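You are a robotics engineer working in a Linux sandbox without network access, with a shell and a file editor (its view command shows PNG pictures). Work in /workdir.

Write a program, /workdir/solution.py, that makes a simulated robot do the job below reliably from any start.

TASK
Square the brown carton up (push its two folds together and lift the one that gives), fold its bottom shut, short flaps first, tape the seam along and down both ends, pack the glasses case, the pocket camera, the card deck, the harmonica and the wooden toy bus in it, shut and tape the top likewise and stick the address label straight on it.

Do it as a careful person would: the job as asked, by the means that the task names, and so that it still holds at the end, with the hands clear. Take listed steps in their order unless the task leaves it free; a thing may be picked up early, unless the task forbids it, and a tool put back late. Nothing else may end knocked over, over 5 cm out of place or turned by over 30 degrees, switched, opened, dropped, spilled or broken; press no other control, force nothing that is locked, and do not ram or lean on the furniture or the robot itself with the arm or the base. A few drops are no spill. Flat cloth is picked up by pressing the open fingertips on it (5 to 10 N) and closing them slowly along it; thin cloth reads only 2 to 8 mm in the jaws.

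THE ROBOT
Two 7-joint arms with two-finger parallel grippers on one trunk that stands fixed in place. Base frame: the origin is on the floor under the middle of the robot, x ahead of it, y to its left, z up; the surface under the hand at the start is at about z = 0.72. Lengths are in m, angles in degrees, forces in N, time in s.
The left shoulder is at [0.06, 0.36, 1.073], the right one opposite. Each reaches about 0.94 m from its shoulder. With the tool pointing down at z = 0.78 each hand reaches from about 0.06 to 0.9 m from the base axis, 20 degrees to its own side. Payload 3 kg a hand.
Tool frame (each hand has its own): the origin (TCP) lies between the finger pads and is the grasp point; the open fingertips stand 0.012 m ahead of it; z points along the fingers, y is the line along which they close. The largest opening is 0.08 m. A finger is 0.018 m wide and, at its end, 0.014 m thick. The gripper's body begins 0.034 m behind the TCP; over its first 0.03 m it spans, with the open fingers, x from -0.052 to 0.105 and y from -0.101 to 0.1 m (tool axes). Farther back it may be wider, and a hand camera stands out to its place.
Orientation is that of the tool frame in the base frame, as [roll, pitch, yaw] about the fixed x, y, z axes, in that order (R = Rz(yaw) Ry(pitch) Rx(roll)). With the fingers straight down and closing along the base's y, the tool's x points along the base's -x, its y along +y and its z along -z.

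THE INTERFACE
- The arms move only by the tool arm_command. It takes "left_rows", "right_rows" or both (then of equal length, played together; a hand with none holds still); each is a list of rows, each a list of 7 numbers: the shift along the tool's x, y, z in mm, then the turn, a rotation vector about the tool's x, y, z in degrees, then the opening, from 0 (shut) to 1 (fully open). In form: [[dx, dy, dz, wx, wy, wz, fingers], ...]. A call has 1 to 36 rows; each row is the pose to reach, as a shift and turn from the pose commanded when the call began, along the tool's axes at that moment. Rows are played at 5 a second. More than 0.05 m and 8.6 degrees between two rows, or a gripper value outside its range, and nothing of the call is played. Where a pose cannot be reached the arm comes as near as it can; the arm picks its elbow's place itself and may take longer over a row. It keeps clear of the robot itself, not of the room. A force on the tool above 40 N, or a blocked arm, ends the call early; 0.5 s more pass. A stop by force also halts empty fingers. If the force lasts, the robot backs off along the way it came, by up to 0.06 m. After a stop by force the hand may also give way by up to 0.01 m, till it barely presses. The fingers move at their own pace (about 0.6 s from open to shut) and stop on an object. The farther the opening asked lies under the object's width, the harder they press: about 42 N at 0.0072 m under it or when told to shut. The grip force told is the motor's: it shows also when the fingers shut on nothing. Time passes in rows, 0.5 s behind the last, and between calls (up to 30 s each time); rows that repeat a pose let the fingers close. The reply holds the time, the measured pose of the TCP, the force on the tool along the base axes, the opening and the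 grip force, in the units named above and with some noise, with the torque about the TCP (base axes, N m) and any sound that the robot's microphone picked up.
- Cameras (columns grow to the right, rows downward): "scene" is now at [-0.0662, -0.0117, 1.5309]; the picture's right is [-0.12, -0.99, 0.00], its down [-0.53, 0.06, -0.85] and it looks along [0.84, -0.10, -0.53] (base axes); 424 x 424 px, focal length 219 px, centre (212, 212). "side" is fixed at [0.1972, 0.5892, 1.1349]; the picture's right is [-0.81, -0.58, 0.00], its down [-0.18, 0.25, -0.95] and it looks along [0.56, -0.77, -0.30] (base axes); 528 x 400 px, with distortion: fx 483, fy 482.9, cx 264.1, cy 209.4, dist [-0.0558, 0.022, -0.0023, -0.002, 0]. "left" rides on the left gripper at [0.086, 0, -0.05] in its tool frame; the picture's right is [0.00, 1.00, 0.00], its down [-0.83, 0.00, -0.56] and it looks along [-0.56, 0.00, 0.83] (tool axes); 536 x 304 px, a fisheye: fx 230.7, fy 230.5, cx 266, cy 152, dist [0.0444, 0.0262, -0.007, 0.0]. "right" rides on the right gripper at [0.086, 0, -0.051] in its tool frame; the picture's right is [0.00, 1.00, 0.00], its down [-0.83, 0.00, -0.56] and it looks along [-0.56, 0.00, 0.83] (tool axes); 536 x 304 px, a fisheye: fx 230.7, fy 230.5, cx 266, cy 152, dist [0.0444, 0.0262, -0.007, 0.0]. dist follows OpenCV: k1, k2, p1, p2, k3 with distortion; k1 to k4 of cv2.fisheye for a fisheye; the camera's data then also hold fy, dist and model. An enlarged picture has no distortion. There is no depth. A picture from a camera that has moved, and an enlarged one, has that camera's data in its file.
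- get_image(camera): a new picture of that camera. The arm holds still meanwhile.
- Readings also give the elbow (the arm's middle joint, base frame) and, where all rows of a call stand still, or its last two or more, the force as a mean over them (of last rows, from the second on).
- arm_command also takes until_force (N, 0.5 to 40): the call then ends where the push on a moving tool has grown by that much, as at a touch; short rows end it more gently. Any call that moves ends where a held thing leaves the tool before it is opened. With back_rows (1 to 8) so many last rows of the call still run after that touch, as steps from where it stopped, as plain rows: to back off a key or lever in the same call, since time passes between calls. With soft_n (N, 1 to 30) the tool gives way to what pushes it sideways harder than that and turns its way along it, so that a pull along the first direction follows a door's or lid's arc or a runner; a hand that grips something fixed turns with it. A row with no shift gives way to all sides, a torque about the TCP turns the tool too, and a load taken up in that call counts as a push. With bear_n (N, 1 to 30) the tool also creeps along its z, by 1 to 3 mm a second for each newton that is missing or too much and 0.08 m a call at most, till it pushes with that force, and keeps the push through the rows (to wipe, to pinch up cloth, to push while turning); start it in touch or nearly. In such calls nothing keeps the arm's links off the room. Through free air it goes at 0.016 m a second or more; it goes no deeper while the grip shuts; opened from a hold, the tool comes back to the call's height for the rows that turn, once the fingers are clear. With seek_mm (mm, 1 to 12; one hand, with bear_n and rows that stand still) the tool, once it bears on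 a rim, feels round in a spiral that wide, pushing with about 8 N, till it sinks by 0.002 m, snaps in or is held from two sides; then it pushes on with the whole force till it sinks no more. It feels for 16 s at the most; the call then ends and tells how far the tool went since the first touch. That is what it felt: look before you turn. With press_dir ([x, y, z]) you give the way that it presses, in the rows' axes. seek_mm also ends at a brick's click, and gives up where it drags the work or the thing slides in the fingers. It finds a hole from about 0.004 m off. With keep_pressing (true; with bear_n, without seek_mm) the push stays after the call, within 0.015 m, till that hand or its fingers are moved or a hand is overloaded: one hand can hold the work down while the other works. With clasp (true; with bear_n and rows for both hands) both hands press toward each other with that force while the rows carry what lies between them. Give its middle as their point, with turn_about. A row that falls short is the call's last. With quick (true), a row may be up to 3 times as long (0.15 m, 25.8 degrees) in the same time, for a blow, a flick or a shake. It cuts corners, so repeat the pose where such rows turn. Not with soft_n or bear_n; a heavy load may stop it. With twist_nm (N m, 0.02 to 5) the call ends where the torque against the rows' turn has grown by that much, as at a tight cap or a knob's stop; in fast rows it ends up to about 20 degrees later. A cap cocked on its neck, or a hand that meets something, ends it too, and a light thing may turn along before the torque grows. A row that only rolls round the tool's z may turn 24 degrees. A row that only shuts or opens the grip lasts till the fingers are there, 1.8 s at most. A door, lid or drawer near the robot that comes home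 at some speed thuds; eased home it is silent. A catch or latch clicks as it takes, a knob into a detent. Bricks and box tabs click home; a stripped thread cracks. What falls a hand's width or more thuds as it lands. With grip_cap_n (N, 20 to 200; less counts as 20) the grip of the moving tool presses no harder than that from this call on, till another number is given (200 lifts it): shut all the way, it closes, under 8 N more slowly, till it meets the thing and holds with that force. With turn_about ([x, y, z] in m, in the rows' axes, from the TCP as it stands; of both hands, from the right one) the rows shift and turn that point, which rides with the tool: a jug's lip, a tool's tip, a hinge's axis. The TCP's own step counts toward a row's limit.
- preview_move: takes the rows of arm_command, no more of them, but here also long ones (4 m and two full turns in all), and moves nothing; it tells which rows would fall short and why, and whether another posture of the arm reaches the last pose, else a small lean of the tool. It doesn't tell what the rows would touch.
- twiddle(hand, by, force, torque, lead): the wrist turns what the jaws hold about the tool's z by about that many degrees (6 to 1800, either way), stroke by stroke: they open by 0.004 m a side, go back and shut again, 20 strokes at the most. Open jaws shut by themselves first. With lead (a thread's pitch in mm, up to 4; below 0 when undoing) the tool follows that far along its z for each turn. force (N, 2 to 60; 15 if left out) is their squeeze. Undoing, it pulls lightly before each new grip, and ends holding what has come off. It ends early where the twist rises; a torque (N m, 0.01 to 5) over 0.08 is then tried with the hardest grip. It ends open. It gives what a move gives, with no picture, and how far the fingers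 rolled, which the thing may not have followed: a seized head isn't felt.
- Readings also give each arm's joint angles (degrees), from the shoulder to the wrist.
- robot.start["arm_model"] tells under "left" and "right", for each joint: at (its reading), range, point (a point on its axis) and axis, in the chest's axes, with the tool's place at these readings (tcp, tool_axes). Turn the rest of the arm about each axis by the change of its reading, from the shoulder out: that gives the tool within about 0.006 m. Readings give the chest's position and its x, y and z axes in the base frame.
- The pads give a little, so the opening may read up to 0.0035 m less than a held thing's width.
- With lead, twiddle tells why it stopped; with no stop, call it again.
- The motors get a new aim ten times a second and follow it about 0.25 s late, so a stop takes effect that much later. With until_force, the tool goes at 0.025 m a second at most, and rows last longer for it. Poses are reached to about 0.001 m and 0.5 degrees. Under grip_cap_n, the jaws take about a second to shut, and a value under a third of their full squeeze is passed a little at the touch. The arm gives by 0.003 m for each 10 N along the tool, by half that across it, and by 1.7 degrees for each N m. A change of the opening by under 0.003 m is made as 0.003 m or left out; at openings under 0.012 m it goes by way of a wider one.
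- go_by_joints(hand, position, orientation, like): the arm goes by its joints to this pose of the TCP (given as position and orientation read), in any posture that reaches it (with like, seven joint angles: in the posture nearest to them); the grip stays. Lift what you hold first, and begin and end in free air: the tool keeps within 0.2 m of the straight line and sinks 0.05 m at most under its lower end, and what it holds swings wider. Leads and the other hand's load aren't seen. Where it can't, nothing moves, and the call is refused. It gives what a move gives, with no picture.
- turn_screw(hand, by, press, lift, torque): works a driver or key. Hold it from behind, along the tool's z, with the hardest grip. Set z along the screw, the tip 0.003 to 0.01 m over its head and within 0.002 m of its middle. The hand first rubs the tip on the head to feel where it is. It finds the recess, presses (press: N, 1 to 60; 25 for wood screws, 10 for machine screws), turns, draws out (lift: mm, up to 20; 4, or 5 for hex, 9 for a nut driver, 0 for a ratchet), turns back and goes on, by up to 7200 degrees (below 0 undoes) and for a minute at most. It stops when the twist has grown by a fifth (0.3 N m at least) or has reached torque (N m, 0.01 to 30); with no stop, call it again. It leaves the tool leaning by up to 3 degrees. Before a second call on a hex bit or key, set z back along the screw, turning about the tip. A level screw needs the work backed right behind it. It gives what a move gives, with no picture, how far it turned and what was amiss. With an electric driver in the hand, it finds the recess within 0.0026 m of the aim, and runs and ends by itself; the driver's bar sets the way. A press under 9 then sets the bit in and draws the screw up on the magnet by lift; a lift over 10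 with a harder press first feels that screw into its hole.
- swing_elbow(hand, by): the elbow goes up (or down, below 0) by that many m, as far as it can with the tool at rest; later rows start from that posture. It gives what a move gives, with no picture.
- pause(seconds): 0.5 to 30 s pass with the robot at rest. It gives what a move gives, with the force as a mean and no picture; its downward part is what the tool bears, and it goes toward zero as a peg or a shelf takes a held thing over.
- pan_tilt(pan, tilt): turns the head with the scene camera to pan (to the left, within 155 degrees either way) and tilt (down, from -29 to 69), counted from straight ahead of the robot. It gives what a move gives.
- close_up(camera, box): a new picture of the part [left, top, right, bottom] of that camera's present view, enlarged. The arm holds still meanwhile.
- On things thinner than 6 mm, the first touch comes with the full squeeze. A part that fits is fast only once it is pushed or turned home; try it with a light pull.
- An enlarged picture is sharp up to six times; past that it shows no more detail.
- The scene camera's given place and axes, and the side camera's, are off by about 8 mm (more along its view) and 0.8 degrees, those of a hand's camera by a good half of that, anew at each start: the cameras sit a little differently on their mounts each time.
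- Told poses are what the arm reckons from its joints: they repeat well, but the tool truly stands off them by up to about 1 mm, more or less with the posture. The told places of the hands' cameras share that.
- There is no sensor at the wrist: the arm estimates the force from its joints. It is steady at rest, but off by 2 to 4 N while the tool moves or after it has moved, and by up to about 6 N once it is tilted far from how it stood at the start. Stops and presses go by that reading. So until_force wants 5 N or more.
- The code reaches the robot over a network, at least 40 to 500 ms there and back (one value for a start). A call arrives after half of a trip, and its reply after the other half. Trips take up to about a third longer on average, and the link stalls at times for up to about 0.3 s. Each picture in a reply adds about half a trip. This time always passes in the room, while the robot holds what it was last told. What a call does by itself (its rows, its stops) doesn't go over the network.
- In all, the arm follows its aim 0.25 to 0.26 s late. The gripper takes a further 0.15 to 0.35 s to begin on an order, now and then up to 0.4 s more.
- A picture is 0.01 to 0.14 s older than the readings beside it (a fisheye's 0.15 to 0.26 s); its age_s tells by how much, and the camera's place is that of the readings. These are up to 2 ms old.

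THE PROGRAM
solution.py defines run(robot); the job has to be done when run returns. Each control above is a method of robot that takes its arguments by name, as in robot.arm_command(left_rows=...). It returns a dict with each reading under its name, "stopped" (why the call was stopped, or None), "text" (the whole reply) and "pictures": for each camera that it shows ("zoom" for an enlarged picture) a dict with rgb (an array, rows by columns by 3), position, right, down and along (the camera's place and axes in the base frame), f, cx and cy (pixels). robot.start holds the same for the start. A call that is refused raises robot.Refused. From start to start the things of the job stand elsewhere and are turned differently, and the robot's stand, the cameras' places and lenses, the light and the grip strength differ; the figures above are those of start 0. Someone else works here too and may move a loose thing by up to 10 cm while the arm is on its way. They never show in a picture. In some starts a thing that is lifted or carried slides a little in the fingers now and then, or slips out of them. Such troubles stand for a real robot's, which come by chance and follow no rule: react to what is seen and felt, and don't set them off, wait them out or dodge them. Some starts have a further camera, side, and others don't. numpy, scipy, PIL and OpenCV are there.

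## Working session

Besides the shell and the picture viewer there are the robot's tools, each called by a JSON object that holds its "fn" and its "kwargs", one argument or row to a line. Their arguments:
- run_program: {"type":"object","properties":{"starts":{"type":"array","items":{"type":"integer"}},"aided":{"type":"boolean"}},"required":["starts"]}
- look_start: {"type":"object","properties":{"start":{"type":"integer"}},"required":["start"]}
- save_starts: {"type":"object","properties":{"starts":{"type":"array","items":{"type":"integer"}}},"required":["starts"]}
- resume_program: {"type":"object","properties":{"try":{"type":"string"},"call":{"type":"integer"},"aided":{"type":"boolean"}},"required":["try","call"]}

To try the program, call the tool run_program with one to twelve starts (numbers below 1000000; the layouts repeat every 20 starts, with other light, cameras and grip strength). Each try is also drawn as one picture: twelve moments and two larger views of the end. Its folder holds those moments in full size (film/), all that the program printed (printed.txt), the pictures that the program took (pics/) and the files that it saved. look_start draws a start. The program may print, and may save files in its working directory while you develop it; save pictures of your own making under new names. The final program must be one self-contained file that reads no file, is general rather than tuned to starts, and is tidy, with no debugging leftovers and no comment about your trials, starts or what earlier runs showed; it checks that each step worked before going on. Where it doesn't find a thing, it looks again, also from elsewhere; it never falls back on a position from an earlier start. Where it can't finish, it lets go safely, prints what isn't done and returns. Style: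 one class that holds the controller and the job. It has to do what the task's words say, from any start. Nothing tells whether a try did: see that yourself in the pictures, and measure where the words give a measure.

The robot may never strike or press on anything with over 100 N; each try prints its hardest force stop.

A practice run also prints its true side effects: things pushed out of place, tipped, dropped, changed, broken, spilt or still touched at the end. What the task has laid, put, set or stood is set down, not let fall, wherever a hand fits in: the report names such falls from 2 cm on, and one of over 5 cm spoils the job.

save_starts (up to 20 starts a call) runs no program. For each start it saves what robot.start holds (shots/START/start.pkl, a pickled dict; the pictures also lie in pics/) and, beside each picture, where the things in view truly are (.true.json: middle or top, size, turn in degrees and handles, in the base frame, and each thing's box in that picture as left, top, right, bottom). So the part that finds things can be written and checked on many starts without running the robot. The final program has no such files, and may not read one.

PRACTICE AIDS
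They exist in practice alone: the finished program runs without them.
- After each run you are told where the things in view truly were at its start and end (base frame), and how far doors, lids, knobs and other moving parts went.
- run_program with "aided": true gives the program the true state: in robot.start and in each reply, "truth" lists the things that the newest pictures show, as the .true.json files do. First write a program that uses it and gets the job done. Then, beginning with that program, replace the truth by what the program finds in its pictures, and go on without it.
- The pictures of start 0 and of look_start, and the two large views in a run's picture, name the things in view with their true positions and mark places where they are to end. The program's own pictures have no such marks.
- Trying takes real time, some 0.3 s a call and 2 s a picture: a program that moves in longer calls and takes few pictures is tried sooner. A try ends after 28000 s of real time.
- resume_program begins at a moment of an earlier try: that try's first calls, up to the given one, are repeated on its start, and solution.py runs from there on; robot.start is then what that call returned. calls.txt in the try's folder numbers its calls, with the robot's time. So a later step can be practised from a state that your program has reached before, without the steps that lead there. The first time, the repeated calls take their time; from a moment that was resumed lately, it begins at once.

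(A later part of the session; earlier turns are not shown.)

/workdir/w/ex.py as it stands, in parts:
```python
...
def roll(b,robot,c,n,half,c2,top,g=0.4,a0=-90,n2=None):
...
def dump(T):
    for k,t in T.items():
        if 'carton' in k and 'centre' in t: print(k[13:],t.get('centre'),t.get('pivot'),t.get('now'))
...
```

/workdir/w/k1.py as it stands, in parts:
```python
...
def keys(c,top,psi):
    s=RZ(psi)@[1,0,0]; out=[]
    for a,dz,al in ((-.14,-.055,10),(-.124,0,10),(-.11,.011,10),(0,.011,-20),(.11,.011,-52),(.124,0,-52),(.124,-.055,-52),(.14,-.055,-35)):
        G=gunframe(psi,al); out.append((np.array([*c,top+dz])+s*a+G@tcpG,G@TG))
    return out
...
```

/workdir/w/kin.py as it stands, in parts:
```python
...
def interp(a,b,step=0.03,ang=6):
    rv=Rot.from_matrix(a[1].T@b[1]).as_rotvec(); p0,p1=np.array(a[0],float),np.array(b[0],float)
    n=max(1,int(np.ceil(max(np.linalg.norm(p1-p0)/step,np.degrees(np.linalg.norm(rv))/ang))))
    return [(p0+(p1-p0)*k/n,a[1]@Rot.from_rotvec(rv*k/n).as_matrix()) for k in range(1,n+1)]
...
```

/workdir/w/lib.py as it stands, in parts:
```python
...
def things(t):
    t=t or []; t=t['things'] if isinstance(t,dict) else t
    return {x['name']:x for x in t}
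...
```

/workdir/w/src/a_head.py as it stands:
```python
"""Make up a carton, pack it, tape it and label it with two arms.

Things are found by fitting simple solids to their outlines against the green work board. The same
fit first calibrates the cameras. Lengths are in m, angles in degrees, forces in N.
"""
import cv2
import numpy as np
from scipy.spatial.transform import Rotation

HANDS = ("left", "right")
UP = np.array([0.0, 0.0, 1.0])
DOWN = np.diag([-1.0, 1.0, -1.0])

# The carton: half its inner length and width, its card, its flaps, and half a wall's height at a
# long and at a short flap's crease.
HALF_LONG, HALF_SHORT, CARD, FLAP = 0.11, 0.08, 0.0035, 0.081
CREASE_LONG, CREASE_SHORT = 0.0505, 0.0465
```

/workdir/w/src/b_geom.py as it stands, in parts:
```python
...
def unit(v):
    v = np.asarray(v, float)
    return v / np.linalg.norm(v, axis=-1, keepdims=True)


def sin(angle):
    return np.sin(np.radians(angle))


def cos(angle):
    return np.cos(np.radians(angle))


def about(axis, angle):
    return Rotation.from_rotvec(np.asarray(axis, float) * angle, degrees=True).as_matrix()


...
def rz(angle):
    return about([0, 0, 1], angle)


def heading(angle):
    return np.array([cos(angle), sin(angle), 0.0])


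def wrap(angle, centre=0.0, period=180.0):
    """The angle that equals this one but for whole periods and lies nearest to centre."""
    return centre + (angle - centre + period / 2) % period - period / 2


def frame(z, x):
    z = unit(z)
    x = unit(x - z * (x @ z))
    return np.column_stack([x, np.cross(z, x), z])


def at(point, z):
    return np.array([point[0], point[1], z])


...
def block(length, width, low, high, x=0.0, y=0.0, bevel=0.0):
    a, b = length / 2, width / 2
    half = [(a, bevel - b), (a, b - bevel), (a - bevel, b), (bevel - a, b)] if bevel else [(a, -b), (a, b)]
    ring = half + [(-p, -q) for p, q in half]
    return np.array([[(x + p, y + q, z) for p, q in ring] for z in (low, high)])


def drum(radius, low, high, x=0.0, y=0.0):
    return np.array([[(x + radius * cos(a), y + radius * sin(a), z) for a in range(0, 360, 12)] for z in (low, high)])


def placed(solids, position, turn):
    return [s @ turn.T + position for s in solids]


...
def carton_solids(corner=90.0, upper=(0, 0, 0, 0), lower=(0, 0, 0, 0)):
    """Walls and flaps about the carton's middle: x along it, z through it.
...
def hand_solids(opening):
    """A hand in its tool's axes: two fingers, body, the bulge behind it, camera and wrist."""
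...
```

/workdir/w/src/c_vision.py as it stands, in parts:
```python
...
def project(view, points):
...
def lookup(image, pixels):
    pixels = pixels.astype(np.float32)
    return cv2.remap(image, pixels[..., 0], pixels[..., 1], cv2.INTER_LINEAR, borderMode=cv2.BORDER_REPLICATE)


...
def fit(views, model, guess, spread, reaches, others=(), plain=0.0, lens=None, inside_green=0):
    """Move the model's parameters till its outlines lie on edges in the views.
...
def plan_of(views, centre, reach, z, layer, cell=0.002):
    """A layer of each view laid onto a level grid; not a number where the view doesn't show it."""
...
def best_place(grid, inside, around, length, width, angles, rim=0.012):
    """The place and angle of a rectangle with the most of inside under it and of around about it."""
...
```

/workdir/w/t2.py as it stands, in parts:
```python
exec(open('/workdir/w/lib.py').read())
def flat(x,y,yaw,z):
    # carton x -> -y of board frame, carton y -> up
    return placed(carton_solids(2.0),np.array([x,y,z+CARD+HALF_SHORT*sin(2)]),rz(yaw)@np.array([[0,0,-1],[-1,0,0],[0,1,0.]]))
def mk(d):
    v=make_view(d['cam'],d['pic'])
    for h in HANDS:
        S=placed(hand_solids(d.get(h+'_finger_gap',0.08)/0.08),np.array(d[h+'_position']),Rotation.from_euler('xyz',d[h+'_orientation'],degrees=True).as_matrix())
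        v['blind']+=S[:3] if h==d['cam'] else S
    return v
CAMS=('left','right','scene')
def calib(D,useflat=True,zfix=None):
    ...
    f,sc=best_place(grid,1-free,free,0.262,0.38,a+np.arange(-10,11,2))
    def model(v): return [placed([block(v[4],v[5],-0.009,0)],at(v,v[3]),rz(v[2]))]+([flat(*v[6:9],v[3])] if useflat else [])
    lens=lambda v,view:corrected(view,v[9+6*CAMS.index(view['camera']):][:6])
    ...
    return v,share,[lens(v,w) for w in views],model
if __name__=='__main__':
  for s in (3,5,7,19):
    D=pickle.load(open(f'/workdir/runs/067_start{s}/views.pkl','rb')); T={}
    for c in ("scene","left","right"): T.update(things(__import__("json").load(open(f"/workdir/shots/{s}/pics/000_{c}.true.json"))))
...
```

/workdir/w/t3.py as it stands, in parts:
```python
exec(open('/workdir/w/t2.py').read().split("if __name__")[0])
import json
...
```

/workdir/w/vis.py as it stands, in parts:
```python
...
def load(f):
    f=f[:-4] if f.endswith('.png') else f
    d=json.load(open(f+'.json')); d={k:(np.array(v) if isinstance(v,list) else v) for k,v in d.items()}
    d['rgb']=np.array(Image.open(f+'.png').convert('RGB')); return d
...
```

View /workdir/w/v.png

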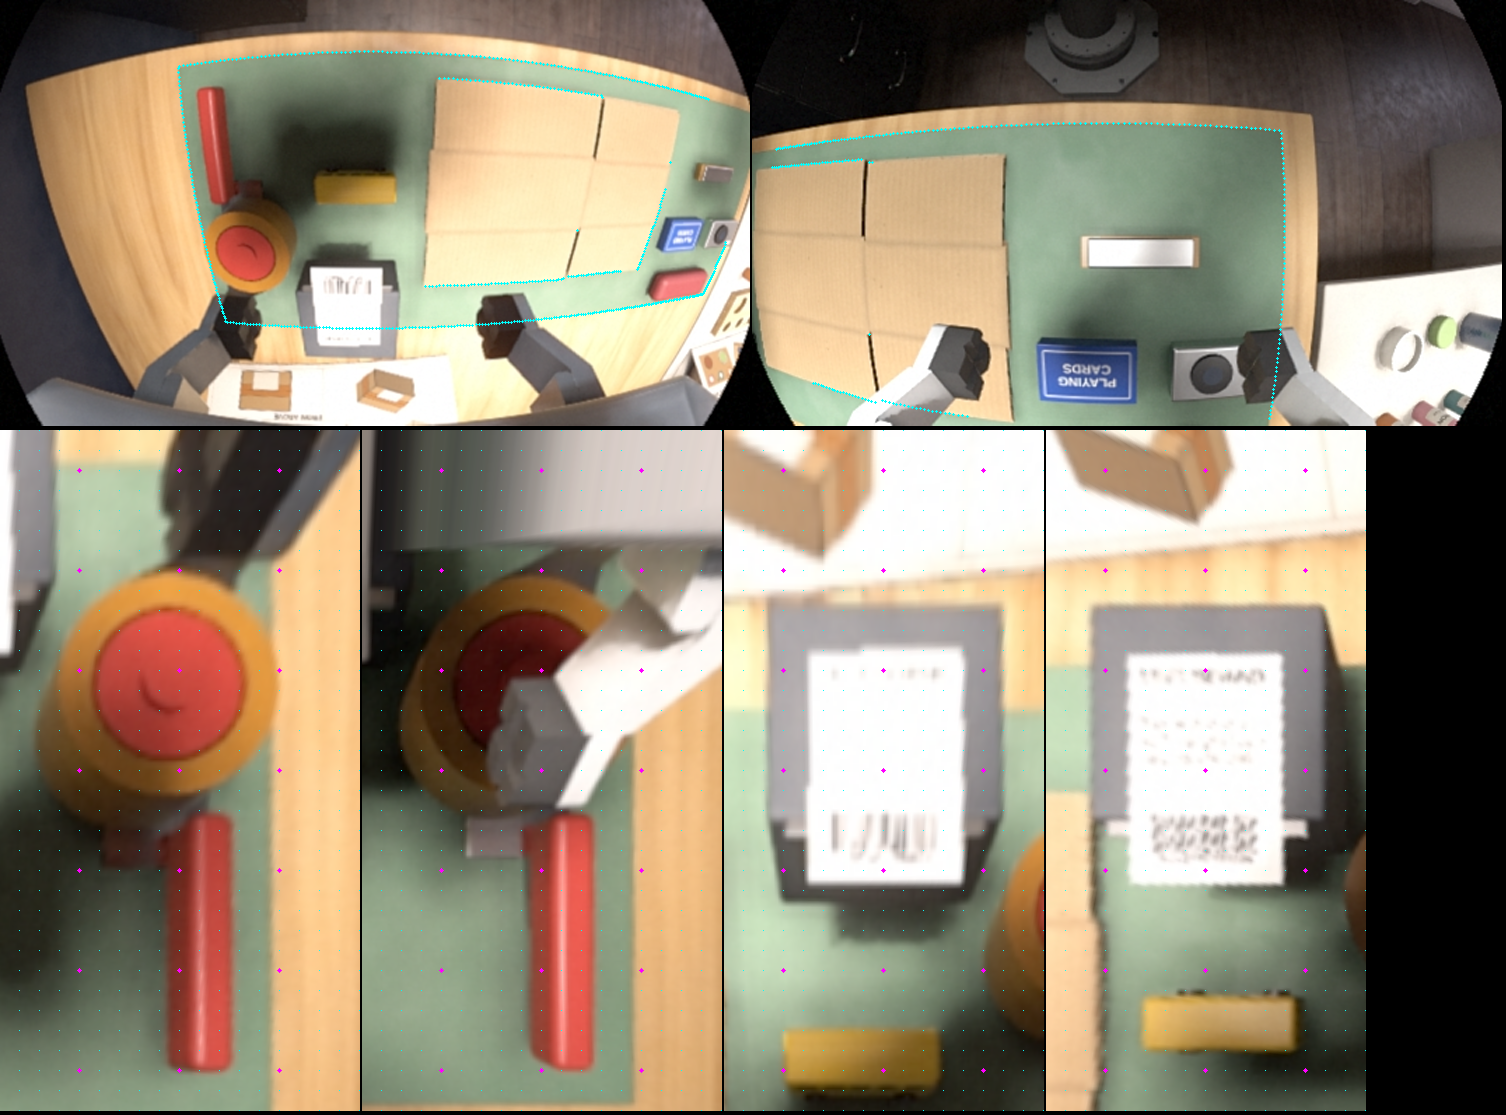

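```bash
cd /workdir; python - <<'EOF'
f='/workdir/w/t2.py'; s=open(f).read()
a=s.index("    for h in HANDS:"); b=s.index("    return v\nCAMS")
s=s[:a]+"""    if d['cam'] in HANDS:
        R=v['axes']@np.array([[0,-.829,-.559],[1,0,0],[0,-.559,.829]]).T; p=v['eye']-R@[.086,0,-.05]
        v['blind']=placed(hand_solids(1.0)[:3],p,R)
"""+s[b:]
open(f,'w').write(s)
EOF
python w/t2.py && python w/t3.py | sort -k2,3 -s
```

```text
3 [0.745, -0.242, 0.724] -92.0 [ 0.716  -0.221   0.7355]
   [ 0.7447 -0.2407 -2.2621  0.7281  0.3776  0.9376  0.7162 -0.2193 -2.2966] 0.87 [ 0.2  3.7  1.4  0.3 -0.1  0.5  0.1  1.6 -8.3 -0.6  0.4  0.1] 1.9
5 [0.732, -0.236, 0.724] -90.0 [ 0.7015 -0.216   0.7355]
   [ 0.7311 -0.2362  0.2546  0.7288  0.3776  0.9393  0.7016 -0.2176  0.262 ] 0.87 [ 5.1 -4.6  8.  -0.1  0.1 -0.3 -5.7  0.3  3.4  0.4 -0.1  0.4] 1.9
7 [0.735, -0.21, 0.724] -90.0 [ 0.705  -0.19    0.7355]
   [ 0.735  -0.2109  0.0855  0.7294  0.3775  0.9376  0.7057 -0.1902  0.0813] 0.88 [ 1.5 -3.   8.5  0.1  0.7 -0.4  0.5  2.6 -9.6 -0.   0.5  0.2] 1.9
19 [0.744, -0.203, 0.724] -92.0 [ 0.715  -0.182   0.7355]
   [ 0.7436 -0.2017 -2.1803  0.7287  0.3779  0.9386  0.7151 -0.18   -2.2043] 0.89 [ 1.4 -0.9 -1.5  0.2 -0.3  0.3 -1.1 -0.6 -5.3  0.  -0.   0.1] 1.9
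(764, 1357, 3)
3 address label [-2.3  0.8] -0.2 [ 76.1 114.6  78.2] 1.0
5 address label [-2.2 -1.3] 0.3 [ 76.7 114.8  76.8] 0.99
7 address label [-0.5 -1.2] 0.1 [ 76.7 115.1  77.4] 1.0
19 address label [-2.3  0.1] -0.2 [ 76.8 115.   76.9] 1.0
3 card deck [0.4 1.2] -0.2 [87.1 55.5 20.1] 0.99
5 card deck [-0.3  0.9] 0.3 [86.9 55.7 20.1] 1.0
7 card deck [-0.2 -0.9] 0.1 [86.8 55.4 19.7] 1.0
19 card deck [0.7 0.8] -0.3 [87.1 55.7 19.7] 1.0
3 glasses case [-0.3  1.1] -0.3 [142.1  52.9  25.5   9.8  35.1] 0.93
5 glasses case [-0.2  0.1] 0.2 [142.   52.1  26.5  10.9  37.1] 0.82
7 glasses case [-1.  -1.1] 0.1 [142.3  53.5  25.   11.   35.3] 0.94
19 glasses case [0.1 1.1] -0.3 [142.9  53.3  25.3  10.6  35.1] 0.93
5 harmonica [ 1.3 -0.1] 0.0 [98.8 24.5 15.9] 0.99
7 harmonica [ 0.  -1.2] -0.2 [98.4 24.7 16.7] 0.97
3 harmonica [0.5 1.4] -0.2 [98.6 24.3 17.4] 0.92
19 harmonica [0.7 0.4] -0.2 [98.4 24.4 16.3] 0.99
3 pocket camera [-0.1  2.5] 0.2 [90.4 51.3 18.4] 0.94
5 pocket camera [-0.9  0.5] 0.4 [87.7 51.  20.9] 0.97
7 pocket camera [-1.3 -1. ] 0.8 [88.8 50.9 20.1] 0.88
19 pocket camera [0.  0.4] 0.1 [89.9 51.6 18.3] 0.93
3 red tape gun [0. 0.] -0.0 [128.6  18.8  13.9  43.7 -87.3 -16.1  53.3   7.4  55.3  35.7  11.2  37.8  55.5] 0.96
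5 red tape gun [-0.  0.] 0.0 [127.4  21.3  10.8  44.4 -87.8 -16.9  53.5   7.2  55.4  34.6  10.   38.   55.4] 0.91
7 red tape gun [ 0. -0.] 0.0 [126.9  19.   17.   45.6 -86.2 -16.9  53.3   7.   56.3  37.2   9.8  37.9  56.2] 0.93
19 red tape gun [-0.  0.] 0.0 [126.6  19.8  15.8  43.9 -89.5 -16.   53.4   6.4  55.2  34.4  10.5  38.   55.2] 0.95
3 wooden toy bus [0.1 0.7] -0.4 [87.7 30.4 33.8  7.2] 0.94
5 wooden toy bus [-1.5 -0.9] 0.1 [88.3 30.5 33.2  6.5] 0.89
7 wooden toy bus [ 0.9 -1.1] 0.2 [87.8 30.4 33.6  6.1] 0.86
19 wooden toy bus [-0.8 -0.2] -0.3 [86.7 29.9 35.   6. ] 0.91
```

View /workdir/w/v.png

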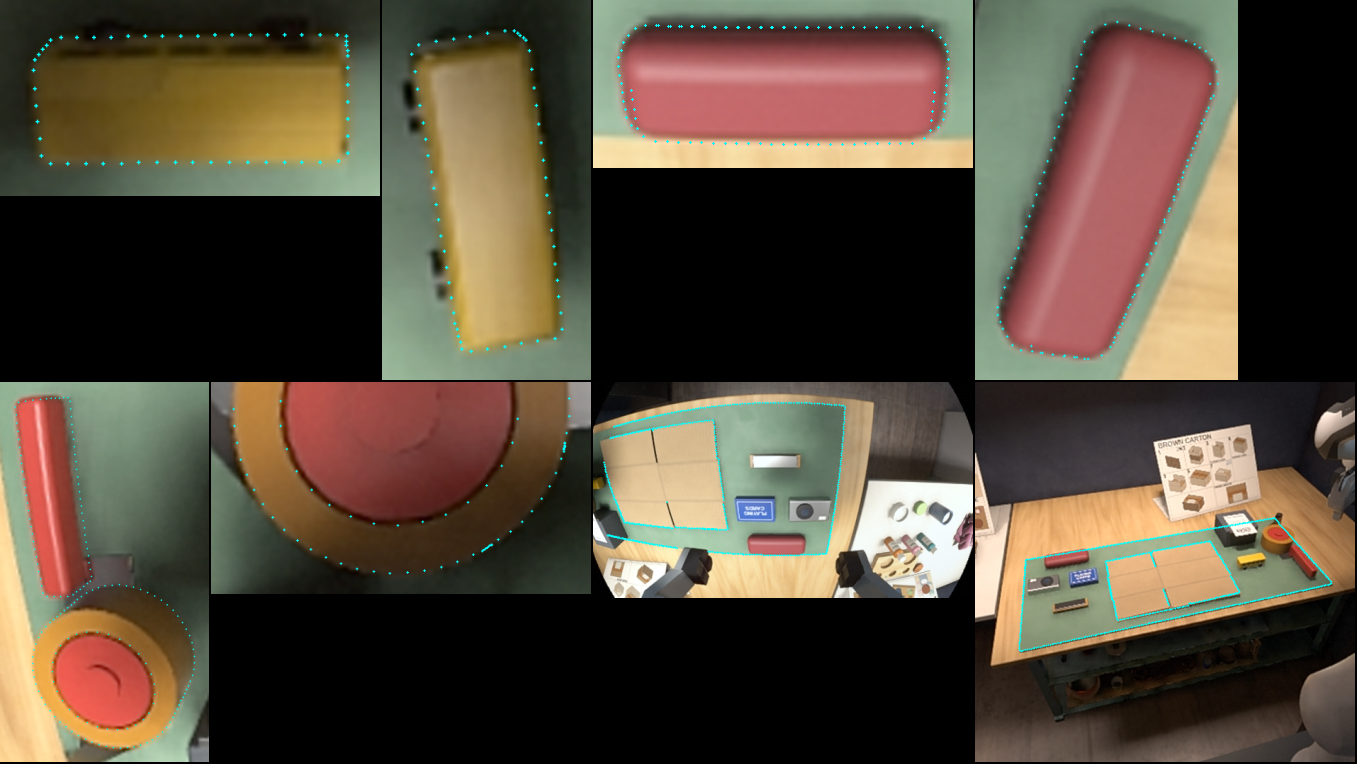

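```bash
cd /workdir
grep -h -o "NOTE.*" runs/0[4-6]*/printed.txt | sed 's/[0-9.]\+/N/g' | cut -c1-230 | sort | uniq -c | sort -rn | head -24; python -c "
import pickle; s=pickle.load(open('shots/1/start.pkl','rb')); print(list(s.keys()))"; cat runs/061_start1/printed.txt | head -24; grep -h "^(" runs/058_start1/printed.txt
```

```text
     26 NOTE heard: rip
      8 NOTE left hand out of reach, approached as far as the arm can: row N (row N: the arm is stretched; short by N m and N degrees)
      7 NOTE heard: snap
      4 NOTE heard: rip, rip, rip
      3 NOTE right hand out of reach, approached as far as the arm can: row N (row N: joint N at its end (N is at the shoulder); short by N m and N degrees)
      2 NOTE the right forearm leant on something, up to N N / stopped in row N (right hand): the arm was blocked; the commanded pose is now the measured one
      2 NOTE the right forearm leant on something, up to N N
      2 NOTE stopped in row N (right hand): the held thing left the tool; the commanded pose is now the measured one
      2 NOTE right hand out of reach, approached as far as the arm can: row N (row N: joint N at its end (N is at the shoulder); short by N m and N degrees) / the right forearm leant on something, up to N N
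      2 NOTE left hand out of reach, approached as far as the arm can: row N (row N: joint N at its end (N is at the shoulder); short by N m and N degrees)
      2 NOTE heard: snap, rip
      2 NOTE heard: rip, snap, rip
      2 NOTE heard: rip, rip
      1 NOTE the right forearm leant on something, up to N N / stopped in row N (right hand): the arm was blocked (hand on something outside); the commanded pose is now the measured one
      1 NOTE the right forearm leant on something, up to N N / stopped in row N (right hand): the arm was blocked (forearm on something outside); the commanded pose is now the measured one
      1 NOTE stopped in row N (right hand): the force on the tool passed its limit at N N (the readings are from after the stop); the commanded pose is now the measured one
      1 NOTE stopped in row N (left hand): the held thing left the tool; the commanded pose is now the measured one
      1 NOTE stopped in row N (left hand): the force on the tool passed its limit at N N (the readings are from after the stop); the commanded pose is now the measured one
      1 NOTE right hand out of reach, approached as far as the arm can: row N (row N: the arm would meet the robot's body; short by N m and N degrees)
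      1 NOTE right hand out of reach, approached as far as the arm can: row N (row N: joint N, N at its end (N is at the shoulder); short by N m and N degrees)
      1 NOTE right hand out of reach, approached as far as the arm can: row N (row N: joint N at its end (N is at the shoulder); short by N m and N degrees) / the right forearm leant on something, up to N N / stopped in row N (right hand)
      1 NOTE heard: thud / stopped in row N (right hand): the held thing left the tool; the commanded pose is now the measured one
      1 NOTE heard: thud
['stopped', 'text', 't', 'left_position', 'left_orientation', 'left_contact_force', 'left_torque', 'left_finger_gap', 'left_gripper_force', 'left_joint angles', 'left_elbow', 'right_position', 'right_orientation', 'right_contact_force', 'right_torque', 'right_finger_gap', 'right_gripper_force', 'right_joint angles', 'right_elbow', 'chest position', 'chest axes', 'head pan, tilt', 'pictures', 'arm_model']
[-0.129 -0.05  10.   ] F=[3.2, -0.7, -4.5] T=[-0.03, 0.25, 0.47] 0.0218
[-0.127 -0.05  10.   ] F=[3.1, -1.4, -4.9] T=[0.11, 0.21, 0.34] 0.0218
[-0.125 -0.05  10.   ] F=[3.6, 0.1, -5.7] T=[0.29, 0.22, 0.38] 0.0218
[-0.123 -0.05  10.   ] F=[5.5, -1.3, -5.4] T=[0.01, -0.24, 0.3] 0.0218
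[-0.121 -0.05  10.   ] F=[6.0, -2.2, -4.8] T=[0.02, -0.36, 0.23] 0.0218
NOTE heard: rip, snap, rip
[-0.119 -0.05  10.   ] F=[6.9, -1.4, -4.4] T=[-0.06, -0.56, 0.12] 0.0218
[-0.117 -0.05  10.   ] F=[9.6, -2.7, -5.0] T=[-0.05, -0.71, 0.37] 0.0222
NOTE heard: snap, rip
[-0.117 -0.044 10.   ] F=[7.9, -1.3, -6.7] T=[-0.13, -0.63, 0.24] 0.0222
[-0.117 -0.038 10.   ] F=[6.8, -1.7, -6.3] T=[-0.08, -0.71, 0.3] 0.0222
NOTE heard: rip
[-0.117 -0.032 10.   ] F=[5.9, -1.6, -5.5] T=[-0.02, -0.49, 0.06] 0.0222
[-0.117 -0.026 10.   ] F=[6.9, -2.2, -5.1] T=[-0.19, -0.52, 0.2] 0.0222
[-0.117 -0.02  10.   ] F=[6.8, -2.4, -6.9] T=[0.01, -0.68, 0.16] 0.0222
NOTE heard: rip
[-0.117 -0.014 10.   ] F=[5.3, -2.9, -4.4] T=[-0.2, -0.55, -0.04] 0.0222
[-1.17e-01 -8.00e-03  1.00e+01] F=[7.0, -1.5, -5.1] T=[-0.15, -0.51, 0.09] 0.0222
NOTE heard: rip
[-0.105   0.0095  0.    ] F=[3.4, -0.6, 2.8] T=[0.3, 0.4, 0.39] 0.0218
NOTE heard: rip, rip, rip
[-1.0e-02  9.5e-03 -1.0e+01] F=[4.7, -2.2, 6.1] T=[0.22, -0.03, 0.33] 0.0218
NOTE heard: snap
[-1.0e-02  1.3e-01 -2.0e+01] F=[2.9, 0.5, -4.5] T=[0.02, 0.29, 0.25] 0.0218
(-0.133, -0.05, 10) F=[2.1, -0.8, -4.6] T=[0.08, 0.23, 0.33] 0.0218
(-0.121, -0.05, 10) F=[6.5, -2.5, -5.1] T=[0.05, -0.26, 0.4] 0.0218
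(-0.121, -0.005, 10) F=[4.8, -2.3, -5.6] T=[0.08, -0.39, 0.17] 0.0218
(-0.105, 0.0095, 0) F=[5.0, -1.5, 2.4] T=[0.27, 0.3, 0.44] 0.0218
(-0.01, 0.0095, -10) F=[4.5, -0.5, 7.1] T=[0.02, 0.34, 0.45] 0.0218
(0.07, 0.009, -20) F=[4.2, -1.9, 6.4] T=[0.01, -0.26, 0.36] 0.0218
(0.113, 0.008, -55) F=[2.4, -0.9, 3.1] T=[-0.23, -0.46, 0.2] 0.0218
(0.119, -0.01, -68) F=[-5.1, 3.5, -3.4] T=[0.16, 1.21, 0.13] 0.0222
(0.119, -0.05, -68) F=[-3.3, 1.9, -2.6] T=[0.19, 0.97, 0.28] 0.0222
(0.135, -0.05, -68) F=[3.9, -1.4, -4.5] T=[0.27, 0.28, 0.31] 0.0222
(0.13, 0.09, -35) F=[1.9, 0.0, -5.1] T=[0.02, 0.37, 0.13] 0.0222
```

```bash
cd /workdir; cat >> w/src/a_head.py <<'EOF'
WALL_LONG, WALL_SHORT = HALF_LONG + CARD / 2, HALF_SHORT + CARD / 2

# How high the carton's middle is when it stands on open flaps and on its shut bottom.
MIDDLE = {"inverted": CREASE_LONG + FLAP, "upright": CREASE_LONG + CARD / 2}

# Where the arms work best on the carton (x, y, direction of its length).
FOLD_PLACE, TAPE_PLACE = (0.68, -0.128, 90.0), (0.703, -0.17, -19.0)
FLIP_PLACE, PACK_PLACE = (0.69, -0.14, -12.0), (0.684, -0.22, 90.0)

# The goods in packing order: size, colour, the grasp's height and greatest sideways lean, then how each
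# is laid in the carton: the hand's lean (it is pushed to that end afterwards) and the grasp's height.
GOODS = {
    "pocket camera": dict(size=(0.092, 0.053, 0.02), colour="grey", grasp=0.019, lean=8, tip=-25, laid=0.031),
    "glasses case": dict(size=(0.143, 0.053, 0.034), colour="red", grasp=0.02, lean=12, tip=25, laid=0.034),
    "card deck": dict(size=(0.087, 0.056, 0.02), colour="blue", grasp=0.019, lean=8, tip=0, laid=0.022),
    "toy bus": dict(size=(0.088, 0.031, 0.034), colour="yellow", grasp=0.029, lean=20, tip=0, laid=0.051),
    "harmonica": dict(size=(0.099, 0.025, 0.017), colour="grey", grasp=0.018, lean=8, tip=0, laid=0.072),
}

# The tape gun on its side, from the point where it is gripped: x along the handle. Then the label.
GUN_GRIP_HEIGHT, GUN_ROLLER = 0.0275, np.array([0.19, -0.034, 0.0015])
LABEL_LENGTH, LABEL_WIDTH, LABEL_HEIGHT = 0.114, 0.076, 0.075
EOF
cat >> w/src/b_geom.py <<'EOF'


def hand_points(opening):
    """Points all over a hand, in its tool's axes."""
    points = []
    for low, high in hand_solids(opening):
        for a, b in zip(np.vstack([low, low, high]), np.vstack([high, np.roll(low, 1, 0), np.roll(high, 1, 0)])):
            points.append(np.linspace(a, b, int(np.linalg.norm(b - a) / 0.012) + 2))
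    return np.vstack(points)


def thing_bodies(name, place, floor):
    """The bodies of one of the goods, the tape gun or the label, at a place (x, y, direction)."""
    if name == "tape gun":
        bodies = [[block(0.127, 0.02, 0.014, 0.044, x=-0.0395)], [drum(0.0533, 0.007, 0.0555, 0.0835, 0.0273)],
                  [drum(0.038, 0.055, 0.056, 0.0835, 0.0273)]]
    elif name == "label":
        bodies = [[block(LABEL_LENGTH + 0.001, LABEL_WIDTH + 0.0005, LABEL_HEIGHT, LABEL_HEIGHT + 0.001)]]
    else:
        length, width, height = GOODS[name]["size"]
        bodies = [[block(length, width, 0.006 if name == "toy bus" else 0, height)]]
        if name == "glasses case":
            bodies = [[block(length, width, 0.01, 0.025, bevel=0.008),
                       block(length - 0.014, width - 0.014, 0.002, height, bevel=0.005)]]
    return [placed(body, at(place, floor), rz(place[2])) for body in bodies]


def carton_body(form, values, floor):
    """The carton's solids. values: x, y, direction, corner angle and the four upper flaps' angles."""
    if form == "lying":
        turn = rz(values[2]) @ np.array([[0, 0, -1.0], [-1, 0, 0], [0, 1, 0]])
        return placed(carton_solids(values[3]), at(values, floor + CARD + HALF_SHORT * sin(values[3])), turn)
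    solids = carton_solids(values[3], values[4:8], [90 if form == "upright" else 0] * 4)
    return placed(solids, at(values, floor + MIDDLE[form]), rz(values[2]))


def stretch(hand, position, turn):
    """How far the arm's wrist joint is from its shoulder (0.719 at most), and where it is."""
    shoulder = np.array([0.06, 0.36 if hand == "left" else -0.36, 1.073])
    offset = position - 0.2104 * turn[:, 2] - shoulder
    offset -= 0.088 * unit(offset - turn[:, 2] * (offset @ turn[:, 2]))
    return np.linalg.norm(offset), shoulder + offset


def split_turn(hand, turn):
    """A hand's orientation as its lean from upright (a rotation vector) and a yaw within its wrist's range."""
    axis = np.cross(-UP, turn[:, 2])
    lean = axis / max(np.linalg.norm(axis), 1e-12) * np.degrees(np.arctan2(np.linalg.norm(axis), -turn[2, 2]))
    level = about(lean, -1) @ turn @ DOWN
    return np.r_[lean, wrap(np.degrees(np.arctan2(level[1, 0], level[0, 0])), -30 if hand == "left" else 30, 360)]


def leaning(direction, angle, camera_up=True):
    """A hand that leans over toward a direction, its jaws closing level."""
    out = heading(direction)
    return frame(-out * sin(angle) - UP * cos(angle), -out if camera_up else out)


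def touching(point, normal, turn, press=0.0, opening=0.0):
    """The pose in which the fingertips lie on a surface, pressed into it by a distance."""
    local = np.abs(turn.T @ normal)
    standoff = 0.009 * local[0] + (0.014 + 0.04 * opening) * local[1]
    return point + normal * (standoff - press) - turn[:, 2] * 0.012, turn, opening


def moved(pose, shift=(0, 0, 0), opening=None):
    return pose[0] + shift, pose[1], pose[2] if opening is None else opening


def tween(keys, count):
    """count rows that run evenly through a table of keys, the first left out."""
    keys = np.array(keys, float)
    return np.column_stack([np.interp(np.linspace(0, len(keys) - 1, count + 1)[1:], range(len(keys)), column)
                            for column in keys.T])
EOF
cat >> w/src/c_vision.py <<'EOF'


def colour_layer(view, colour):
    """How well each pixel has a colour, from 0 to 1."""
    rgb = cv2.GaussianBlur(view["rgb"], (0, 0), 1.0)
    red, green, blue = rgb.transpose(2, 0, 1)
    top = rgb.max(-1) + 12
    excess = {"red": (red - np.maximum(green, blue)) / top - 0.28,
              "blue": (blue - np.maximum(red, green)) / top - 0.1,
              "yellow": (np.minimum(red, green) - blue - np.abs(red - green)) / top - 0.14,
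              "grey": 0.32 - (rgb.max(-1) - rgb.min(-1)) / top,
              "dark": 0.65 - top / 267}[colour]
    return np.clip(excess / 0.16, 0, 1) * (1 - view["green"])


def free_plan(views, centre, reach, z, cell):
    """Where some view sees the green board through a level plane."""
    grid, plans = plan_of(views, centre, reach, z, lambda view: view["green"], cell)
    return grid, np.where(np.isnan(plans), 0, plans).max(0)


def mean_plan(views, centre, reach, z, layer, cell=0.002):
    grid, plans = plan_of(views, centre, reach, z, layer, cell)
    return grid, np.nansum(plans, 0) / np.maximum(np.sum(~np.isnan(plans), 0), 1)


def find_board(views, z):
    """The work board's x, y, direction, depth and length, or None."""
    grid, green = mean_plan(views, (0.75, 0.0), (0.45, 1.0), z, lambda view: view["green"], 0.005)
    mask = cv2.morphologyEx((green > 0.5).astype(np.uint8), cv2.MORPH_OPEN, np.ones((3, 3)))
    count, labels, stats, _ = cv2.connectedComponentsWithStats(cv2.dilate(mask, np.ones((13, 13))))
    if count < 2:
        return None
    points = grid[(labels == 1 + stats[1:, cv2.CC_STAT_AREA].argmax()) & (mask > 0)]
    (x, y), sides, angle = cv2.minAreaRect(points[:, :2].astype(np.float32))
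    return np.array([x, y, wrap(angle + 90 * (sides[0] > sides[1])), *sorted(sides)]) if max(sides) > 0.6 else None


def find_thing(views, name, centre, reach, floor, others):
    """The place (x, y, direction) of one of the goods, the gun or the label near a centre, or None."""
    def plan(z, layer):
        return mean_plan(views, centre, reach, floor + z, layer)

    if name == "tape gun":
        grid, red = plan(0.04, lambda view: colour_layer(view, "red"))
        green = plan(0.04, lambda view: view["green"])[1]
        handle, score = best_place(grid, red - 1, green - 2 * red, 0.125, 0.024, range(-60, 61, 4))
        guess, plain = np.r_[handle[:2] + 0.0395 * heading(handle[2])[:2], handle[2]], 0.4
    elif name == "label":
        grid, dark = plan(LABEL_HEIGHT, lambda view: colour_layer(view, "dark"))
        grey = plan(LABEL_HEIGHT, lambda view: colour_layer(view, "grey"))[1]
        light = plan(LABEL_HEIGHT, lambda view: view["rgb"].min(-1) / 255)[1]
        guess, score = best_place(grid, grey + 2 * light - 1, grey * dark - 2 * light, LABEL_LENGTH, LABEL_WIDTH,
                                  range(-40, 41, 4))
        plain = 1.0
    else:
        length, width, height = GOODS[name]["size"]
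        grid, green = plan(height * 0.7, lambda view: view["green"])
        colour = plan(height, lambda view: colour_layer(view, GOODS[name]["colour"]))[1]
        guess, score = best_place(grid, colour - 2 * green, green - colour, length, width, range(0, 180, 6))
        plain = 0.3
    place, share = fit(views, lambda values: thing_bodies(name, values, floor), guess, (0.01, 0.01, 5),
                       (0.01, 0.006, 0.004, 0.0025), others, plain)
    return place, share, score


def find_carton(views, form, expected, reach, floor, others):
    """The carton's values (see carton_body) near the expected ones, and how much of its outline agrees."""
    grid, free = free_plan(views, expected, reach, floor + 0.004, 0.004)
    if form == "lying":
        size = 2 * (CREASE_LONG + FLAP), 2 * (HALF_LONG + HALF_SHORT * max(cos(expected[3]), 0) ** 3 + CARD)
    else:
        size = 2 * (HALF_LONG + CARD), 2 * (HALF_SHORT + CARD)
    place, _ = best_place(grid, -2 * free, free, *size, expected[2] + np.arange(-87, 90, 3), 0.016)
    values = np.r_[place, expected[3:]]
    return fit(views, lambda trial: [carton_body(form, trial, floor)], values, (0.02, 0.02, 5, 5, 8, 8, 8, 8),
               (0.02, 0.014, 0.009, 0.006, 0.004, 0.003), others, 0.15)
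EOF
cat > w/t4.py <<'EOF'
exec(open('/workdir/w/t2.py').read().replace("def flat","def flat_").split("if __name__")[0].replace("flat(*v[6:9],v[3])","carton_body('lying',[*v[6:9],2],v[3])"))
N={'toy bus':'wooden toy bus','tape gun':'red tape gun','label':'address label'}
for s in (3,5,7,19):
    D=pickle.load(open(f'/workdir/runs/067_start{s}/views.pkl','rb')); T={}
    for d in D: T.update(things(d['truth']))
    print(s,find_board([mk(D[0])],.72))
    v,share,V,model=calib(D)
    for n in [*GOODS,'tape gun','label']:
        t=T[N.get(n,n)]; c=np.array(t['centre'])
        if n=='tape gun': c=c+rz(t['yaw'])@[-.048,-.017,0]
        t0=time.time(); p,sh,sc=find_thing(V[1:],n,v[:2],(.26,.55),v[3],model(v)[1]); o='%-14s %s %.1f sh %.2f sc %.2f %.1fs |'%(n,np.round((p[:2]-c[:2])*1e3,1),wrap(p[2]-t['yaw'],0,90),sh,sc,time.time()-t0)
        for w in (V[2::2] if c[1]<-.2 else V[1::2]):
            p,sh,sc=find_thing([w],n,c,.2,v[3],model(v)[1]); o+=' %.0f,%.0f %.2f %.2f |'%(*(p[:2]-c[:2])*1e3,sh,sc)
        print(o)
EOF
python w/t4.py
```

```text
3 [ 0.7556 -0.2336 -2.7481  0.3786  0.9305]
pocket camera  [-1.6  2.2] 0.6 sh 0.67 sc 1.40 2.4s | 2,3 0.89 1.58 | -2,2 0.84 1.69 | -1,1 0.80 1.59 | -0,1 0.83 1.50 |
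glasses case   [0. 1.] -0.4 sh 0.90 sc 1.12 2.5s | -4,1 0.74 1.25 | -0,1 0.99 1.38 | -100,108 0.85 0.42 | 0,2 1.00 1.14 |
card deck      [0.5 1.2] -0.2 sh 0.99 sc 1.29 2.4s | 1,1 0.97 1.39 | -0,1 1.00 1.50 | 0,1 1.00 1.46 | 1,1 1.00 1.55 |
toy bus        [-0.1  0.7] -0.5 sh 0.87 sc 1.02 2.4s | -0,1 1.00 0.93 | 0,1 0.93 0.89 | -0,0 0.73 1.37 | -0,-1 0.93 1.23 |
harmonica      [0.5 1.4] -0.1 sh 0.91 sc 1.48 2.6s | 0,1 0.98 1.65 | -1,1 0.68 1.45 | 0,1 0.95 1.66 | 1,5 0.84 1.48 |
tape gun       [-34.   70.4] 30.7 sh 0.07 sc -0.01 2.5s | -44,75 0.10 -0.00 | -34,159 0.05 -0.00 | -16,82 0.19 0.00 | -35,158 0.03 0.00 |
label          [-0.9 -0. ] -0.4 sh 0.99 sc 1.29 3.5s | -1,0 1.00 1.37 | -1,2 0.99 1.36 | -68,3 0.63 0.03 | -1,-0 1.00 1.07 |
5 None
pocket camera  [-1.3  2.6] 0.6 sh 0.80 sc 1.59 2.4s | -2,2 0.73 1.65 | 3,1 0.66 1.73 | -1,3 0.92 1.42 | -1,0 0.97 1.55 |
glasses case   [ 0.5 -0.3] 0.3 sh 0.88 sc 1.16 2.4s | -4,-0 0.58 1.27 | 0,-1 1.00 1.48 | -104,102 0.90 0.49 | 1,1 0.99 1.47 |
card deck      [-0.1  0.9] 0.4 sh 0.98 sc 1.27 2.1s | 0,1 1.00 1.41 | -0,0 1.00 1.47 | -0,1 1.00 1.48 | -0,1 1.00 1.53 |
toy bus        [-1.6 -0.9] 0.2 sh 0.89 sc 1.07 2.2s | -2,-1 0.98 0.94 | -1,-1 0.93 0.91 | -2,-1 0.70 1.34 | -2,-2 0.91 1.29 |
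harmonica      [ 0.8 -0. ] 0.3 sh 0.96 sc 1.61 2.1s | 1,0 1.00 1.72 | 2,-0 1.00 1.67 | 0,0 1.00 1.62 | -0,5 0.68 1.72 |
tape gun       [ 10.3 817.4] -1.4 sh 0.11 sc -0.00 2.6s | -55,71 0.07 0.00 | -33,234 0.02 -0.00 | -23,88 0.15 0.00 | -39,234 0.01 -0.00 |
label          [-1.6 -1.4] 0.3 sh 0.99 sc 1.24 2.8s | -1,-2 1.00 1.35 | -2,-1 0.99 1.18 | -95,-3 0.39 -0.14 | -2,-2 1.00 1.40 |
7 [ 0.755 -0.2    0.     0.38   0.93 ]
pocket camera  [-0.6  2.1] -1.9 sh 0.76 sc 1.53 2.3s | -3,-2 0.67 1.58 | 2,0 0.62 1.76 | -2,3 0.98 1.16 | -1,-1 0.95 1.54 |
glasses case   [-0.8 -0.7] 0.1 sh 0.92 sc 1.16 2.4s | -6,-1 0.51 1.30 | -1,-1 1.00 1.49 | -105,102 0.84 0.44 | -0,-1 0.99 1.43 |
card deck      [-0.3 -0.9] 0.2 sh 0.99 sc 1.32 2.3s | 0,-1 1.00 1.41 | -1,-1 1.00 1.49 | -0,-1 1.00 1.47 | -0,-1 1.00 1.49 |
toy bus        [-32.8 587.1] -1.3 sh 0.46 sc 0.67 2.2s | -25,22 0.21 0.66 | 1,-1 0.91 0.65 | 1,-1 0.70 0.92 | 1,-5 0.89 0.85 |
harmonica      [ 0.  -1.1] -0.0 sh 0.94 sc 1.49 2.0s | -0,-1 1.00 1.64 | 0,-3 0.91 1.58 | -0,-1 0.98 1.72 | -1,0 0.57 1.48 |
tape gun       [ 11.7 814.4] 0.0 sh 0.10 sc -0.01 2.3s | -51,235 0.02 -0.00 | -33,235 0.02 -0.00 | -21,84 0.14 0.00 | -32,234 0.01 -0.00 |
label          [ 0.2 -1.2] 0.1 sh 1.00 sc 1.27 3.3s | 0,-1 0.91 1.35 | 0,-1 1.00 1.15 | 198,200 0.00 -0.19 | 0,-2 1.00 1.57 |
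19 [ 0.7204 -0.2067 -1.8183  0.3655  0.9269]
pocket camera  [1.3 1.8] 0.1 sh 0.76 sc 1.52 2.2s | 2,5 0.70 1.54 | 5,2 0.56 1.68 | -1,5 0.89 1.06 | 1,2 0.91 1.51 |
glasses case   [0.5 1.2] -0.3 sh 0.92 sc 1.12 2.4s | -4,1 0.67 1.26 | 1,1 0.98 1.42 | -100,108 0.85 0.39 | 1,2 0.99 1.14 |
card deck      [0.7 0.9] -0.2 sh 1.00 sc 1.34 2.2s | 1,1 1.00 1.44 | 0,1 1.00 1.57 | 1,1 1.00 1.49 | 1,1 1.00 1.53 |
toy bus        [-1.  -0.3] -0.4 sh 0.89 sc 1.13 2.2s | -1,-0 0.91 1.07 | -1,-0 0.91 1.13 | -1,-0 0.79 1.27 | -1,-1 0.96 1.44 |
harmonica      [0.6 0.8] 0.0 sh 0.90 sc 1.47 2.4s | 1,1 0.98 1.59 | -0,-1 0.91 1.44 | 0,0 1.00 1.64 | 1,2 0.88 1.24 |
tape gun       [-1.4  0.8] -0.2 sh 0.95 sc 0.04 2.5s | -2,1 0.93 0.01 | -33,163 0.09 -0.00 | -1,1 0.97 0.08 | -38,155 0.03 -0.00 |
label          [-1.7  0.1] -0.2 sh 1.00 sc 1.41 3.2s | -2,-0 1.00 1.58 | -2,1 1.00 1.32 | -30,-3 0.67 -0.18 | -2,-0 1.00 1.57 |
```

```bash
cd /workdir
cat > w/t5.py <<'EOF'
exec(open('/workdir/w/t2.py').read().replace("def flat","def flat_").split("if __name__")[0].replace("flat(*v[6:9],v[3])","carton_body('lying',[*v[6:9],2],v[3])"))
N={'toy bus':'wooden toy bus','tape gun':'red tape gun','label':'address label'}
C={}
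for s in (3,5,7,19):
    D=pickle.load(open(f'/workdir/runs/067_start{s}/views.pkl','rb')); T={}
    for d in D: T.update(things(d['truth']))
    v,share,V,model=calib(D); C[s]=(v,V,T)
    o={}
    for n in [*GOODS,'tape gun','carton','board']:
        if n=='carton': c,a,l,w,z=at(v[6:8],0),0,.1,.1,.741
        elif n=='board': c,a,l,w,z=at(v[:2]+[-.12,-.27],0),0,.03,.03,.729
        else:
            t=T[N.get(n,n)]; c=np.array(t['centre']); a=t['yaw']
            if n=='tape gun': c=c+rz(a)@[-.088,-.017,0]; l,w,z=.1,.012,.773
            else: l,w,z=GOODS[n]['size']; l*=.8; w*=.7; z+=.729
        g=np.stack([*np.meshgrid(np.linspace(-l/2,l/2,9),np.linspace(-w/2,w/2,5)),np.zeros((5,9))],-1)@rz(a).T+at(c,z)
        W=(V[2::2] if c[1]<-.2 else V[1::2])
        print(s,'%-14s'%n,' '.join('%3d,%3d,%3d |'%tuple(np.median(lookup(w_['rgb'],project(w_,g)).reshape(-1,3),0)) for w_ in [V[0]]+W))
pickle.dump(C,open('/workdir/w/cal067.pkl','wb'))
EOF
python w/t5.py | sort -k2,3 -s
```

```text
19 board          110,140,104 |  21, 30, 21 |  51, 66, 52 |  96,120, 97 |  66, 86, 68 |
5 board          114,130, 95 |  54, 67, 52 |  84,104, 84 | 119,149,120 |  76, 96, 77 |
3 board          117,146,114 |  28, 36, 26 |  64, 80, 65 | 121,151,123 |  51, 64, 52 |
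7 board          118,145,115 |  50, 58, 44 |  76, 87, 69 | 120,139,109 |  73, 85, 67 |
3 card deck       99,130,187 |  98,127,206 |  72, 92,156 |  82,107,183 |  70, 97,171 |
5 card deck       96,112,162 |  81,113,198 |  89,114,186 |  62, 83,141 |  60, 86,154 |
7 card deck      105,130,190 |  88,124,215 | 106,126,196 |  55, 79,138 |  66, 84,133 |
19 card deck       84,112,166 |  78,110,183 |  83,109,173 |  48, 68,121 |  50, 62, 98 |
19 carton         203,167,111 | 210,174,121 | 207,170,118 | 188,154,106 | 181,149,102 |
7 carton         216,174,125 | 241,198,144 | 242,195,140 | 230,186,134 | 192,154,112 |
5 carton         217,158,105 | 254,250,192 | 254,231,169 | 250,207,150 | 246,204,147 |
3 carton         225,180,128 | 225,218,178 | 246,211,156 | 245,205,151 | 174,143,101 |
3 glasses case   182, 78, 78 | 188, 85, 87 | 138, 65, 66 | 114,143,116 | 159, 78, 78 |
5 glasses case   177, 68, 65 | 184, 86, 87 | 164, 80, 82 |  79,100, 81 | 138, 65, 65 |
7 glasses case   176, 75, 76 | 221, 99,102 | 168, 81, 83 | 110,135,108 | 179, 84, 85 |
19 glasses case   162, 70, 67 | 179, 79, 78 | 160, 76, 75 |  86,107, 83 | 146, 67, 64 |
19 harmonica       51, 48, 43 |  90, 86, 79 | 248,253,254 | 165,164,156 | 242,246,248 |
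3 harmonica       55, 51, 46 | 117,115,113 | 213,214,215 | 226,224,222 | 254,253,253 |
7 harmonica       57, 51, 48 | 149,143,139 | 237,243,246 | 248,246,241 | 254,254,254 |
5 harmonica       59, 49, 41 | 225,230,227 | 246,254,254 | 246,254,254 | 214,216,212 |
3 pocket camera   96, 95, 92 | 131,131,129 | 116,116,115 |  94, 93, 92 | 144,142,141 |
5 pocket camera  104, 91, 83 | 130,130,128 | 144,146,145 |  81, 82, 81 | 170,173,171 |
7 pocket camera  108,105,103 | 151,148,146 | 155,152,150 |  53, 53, 54 | 215,211,209 |
19 pocket camera   90, 90, 83 | 120,119,112 | 142,142,136 |  60, 58, 55 | 151,152,146 |
3 tape gun       175, 56, 44 | 193, 63, 54 |  69, 87, 70 | 200, 65, 55 |  59, 19, 15 |
5 tape gun       174, 50, 38 | 221, 72, 62 |  83,101, 82 | 212, 68, 58 |  77, 29, 22 |
7 tape gun       179, 58, 47 | 192, 63, 53 | 128, 56, 49 | 231, 72, 61 |  64, 20, 17 |
19 tape gun       166, 52, 39 | 132, 45, 39 | 111, 46, 41 | 183, 62, 53 |  74, 23, 18 |
3 toy bus        252,217, 57 |  94, 70, 18 | 138,114, 71 | 231,188, 80 |  65, 48,  7 |
5 toy bus        252,190, 53 | 107, 82, 22 | 161,130, 75 | 233,188, 88 |  96, 73, 17 |
7 toy bus        249,219, 82 | 147,105, 35 | 185,143, 79 | 235,181, 90 | 152,110, 42 |
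19 toy bus        249,209, 60 | 128,101, 39 | 138,115, 61 | 185,153, 74 | 147,118, 47 |
```

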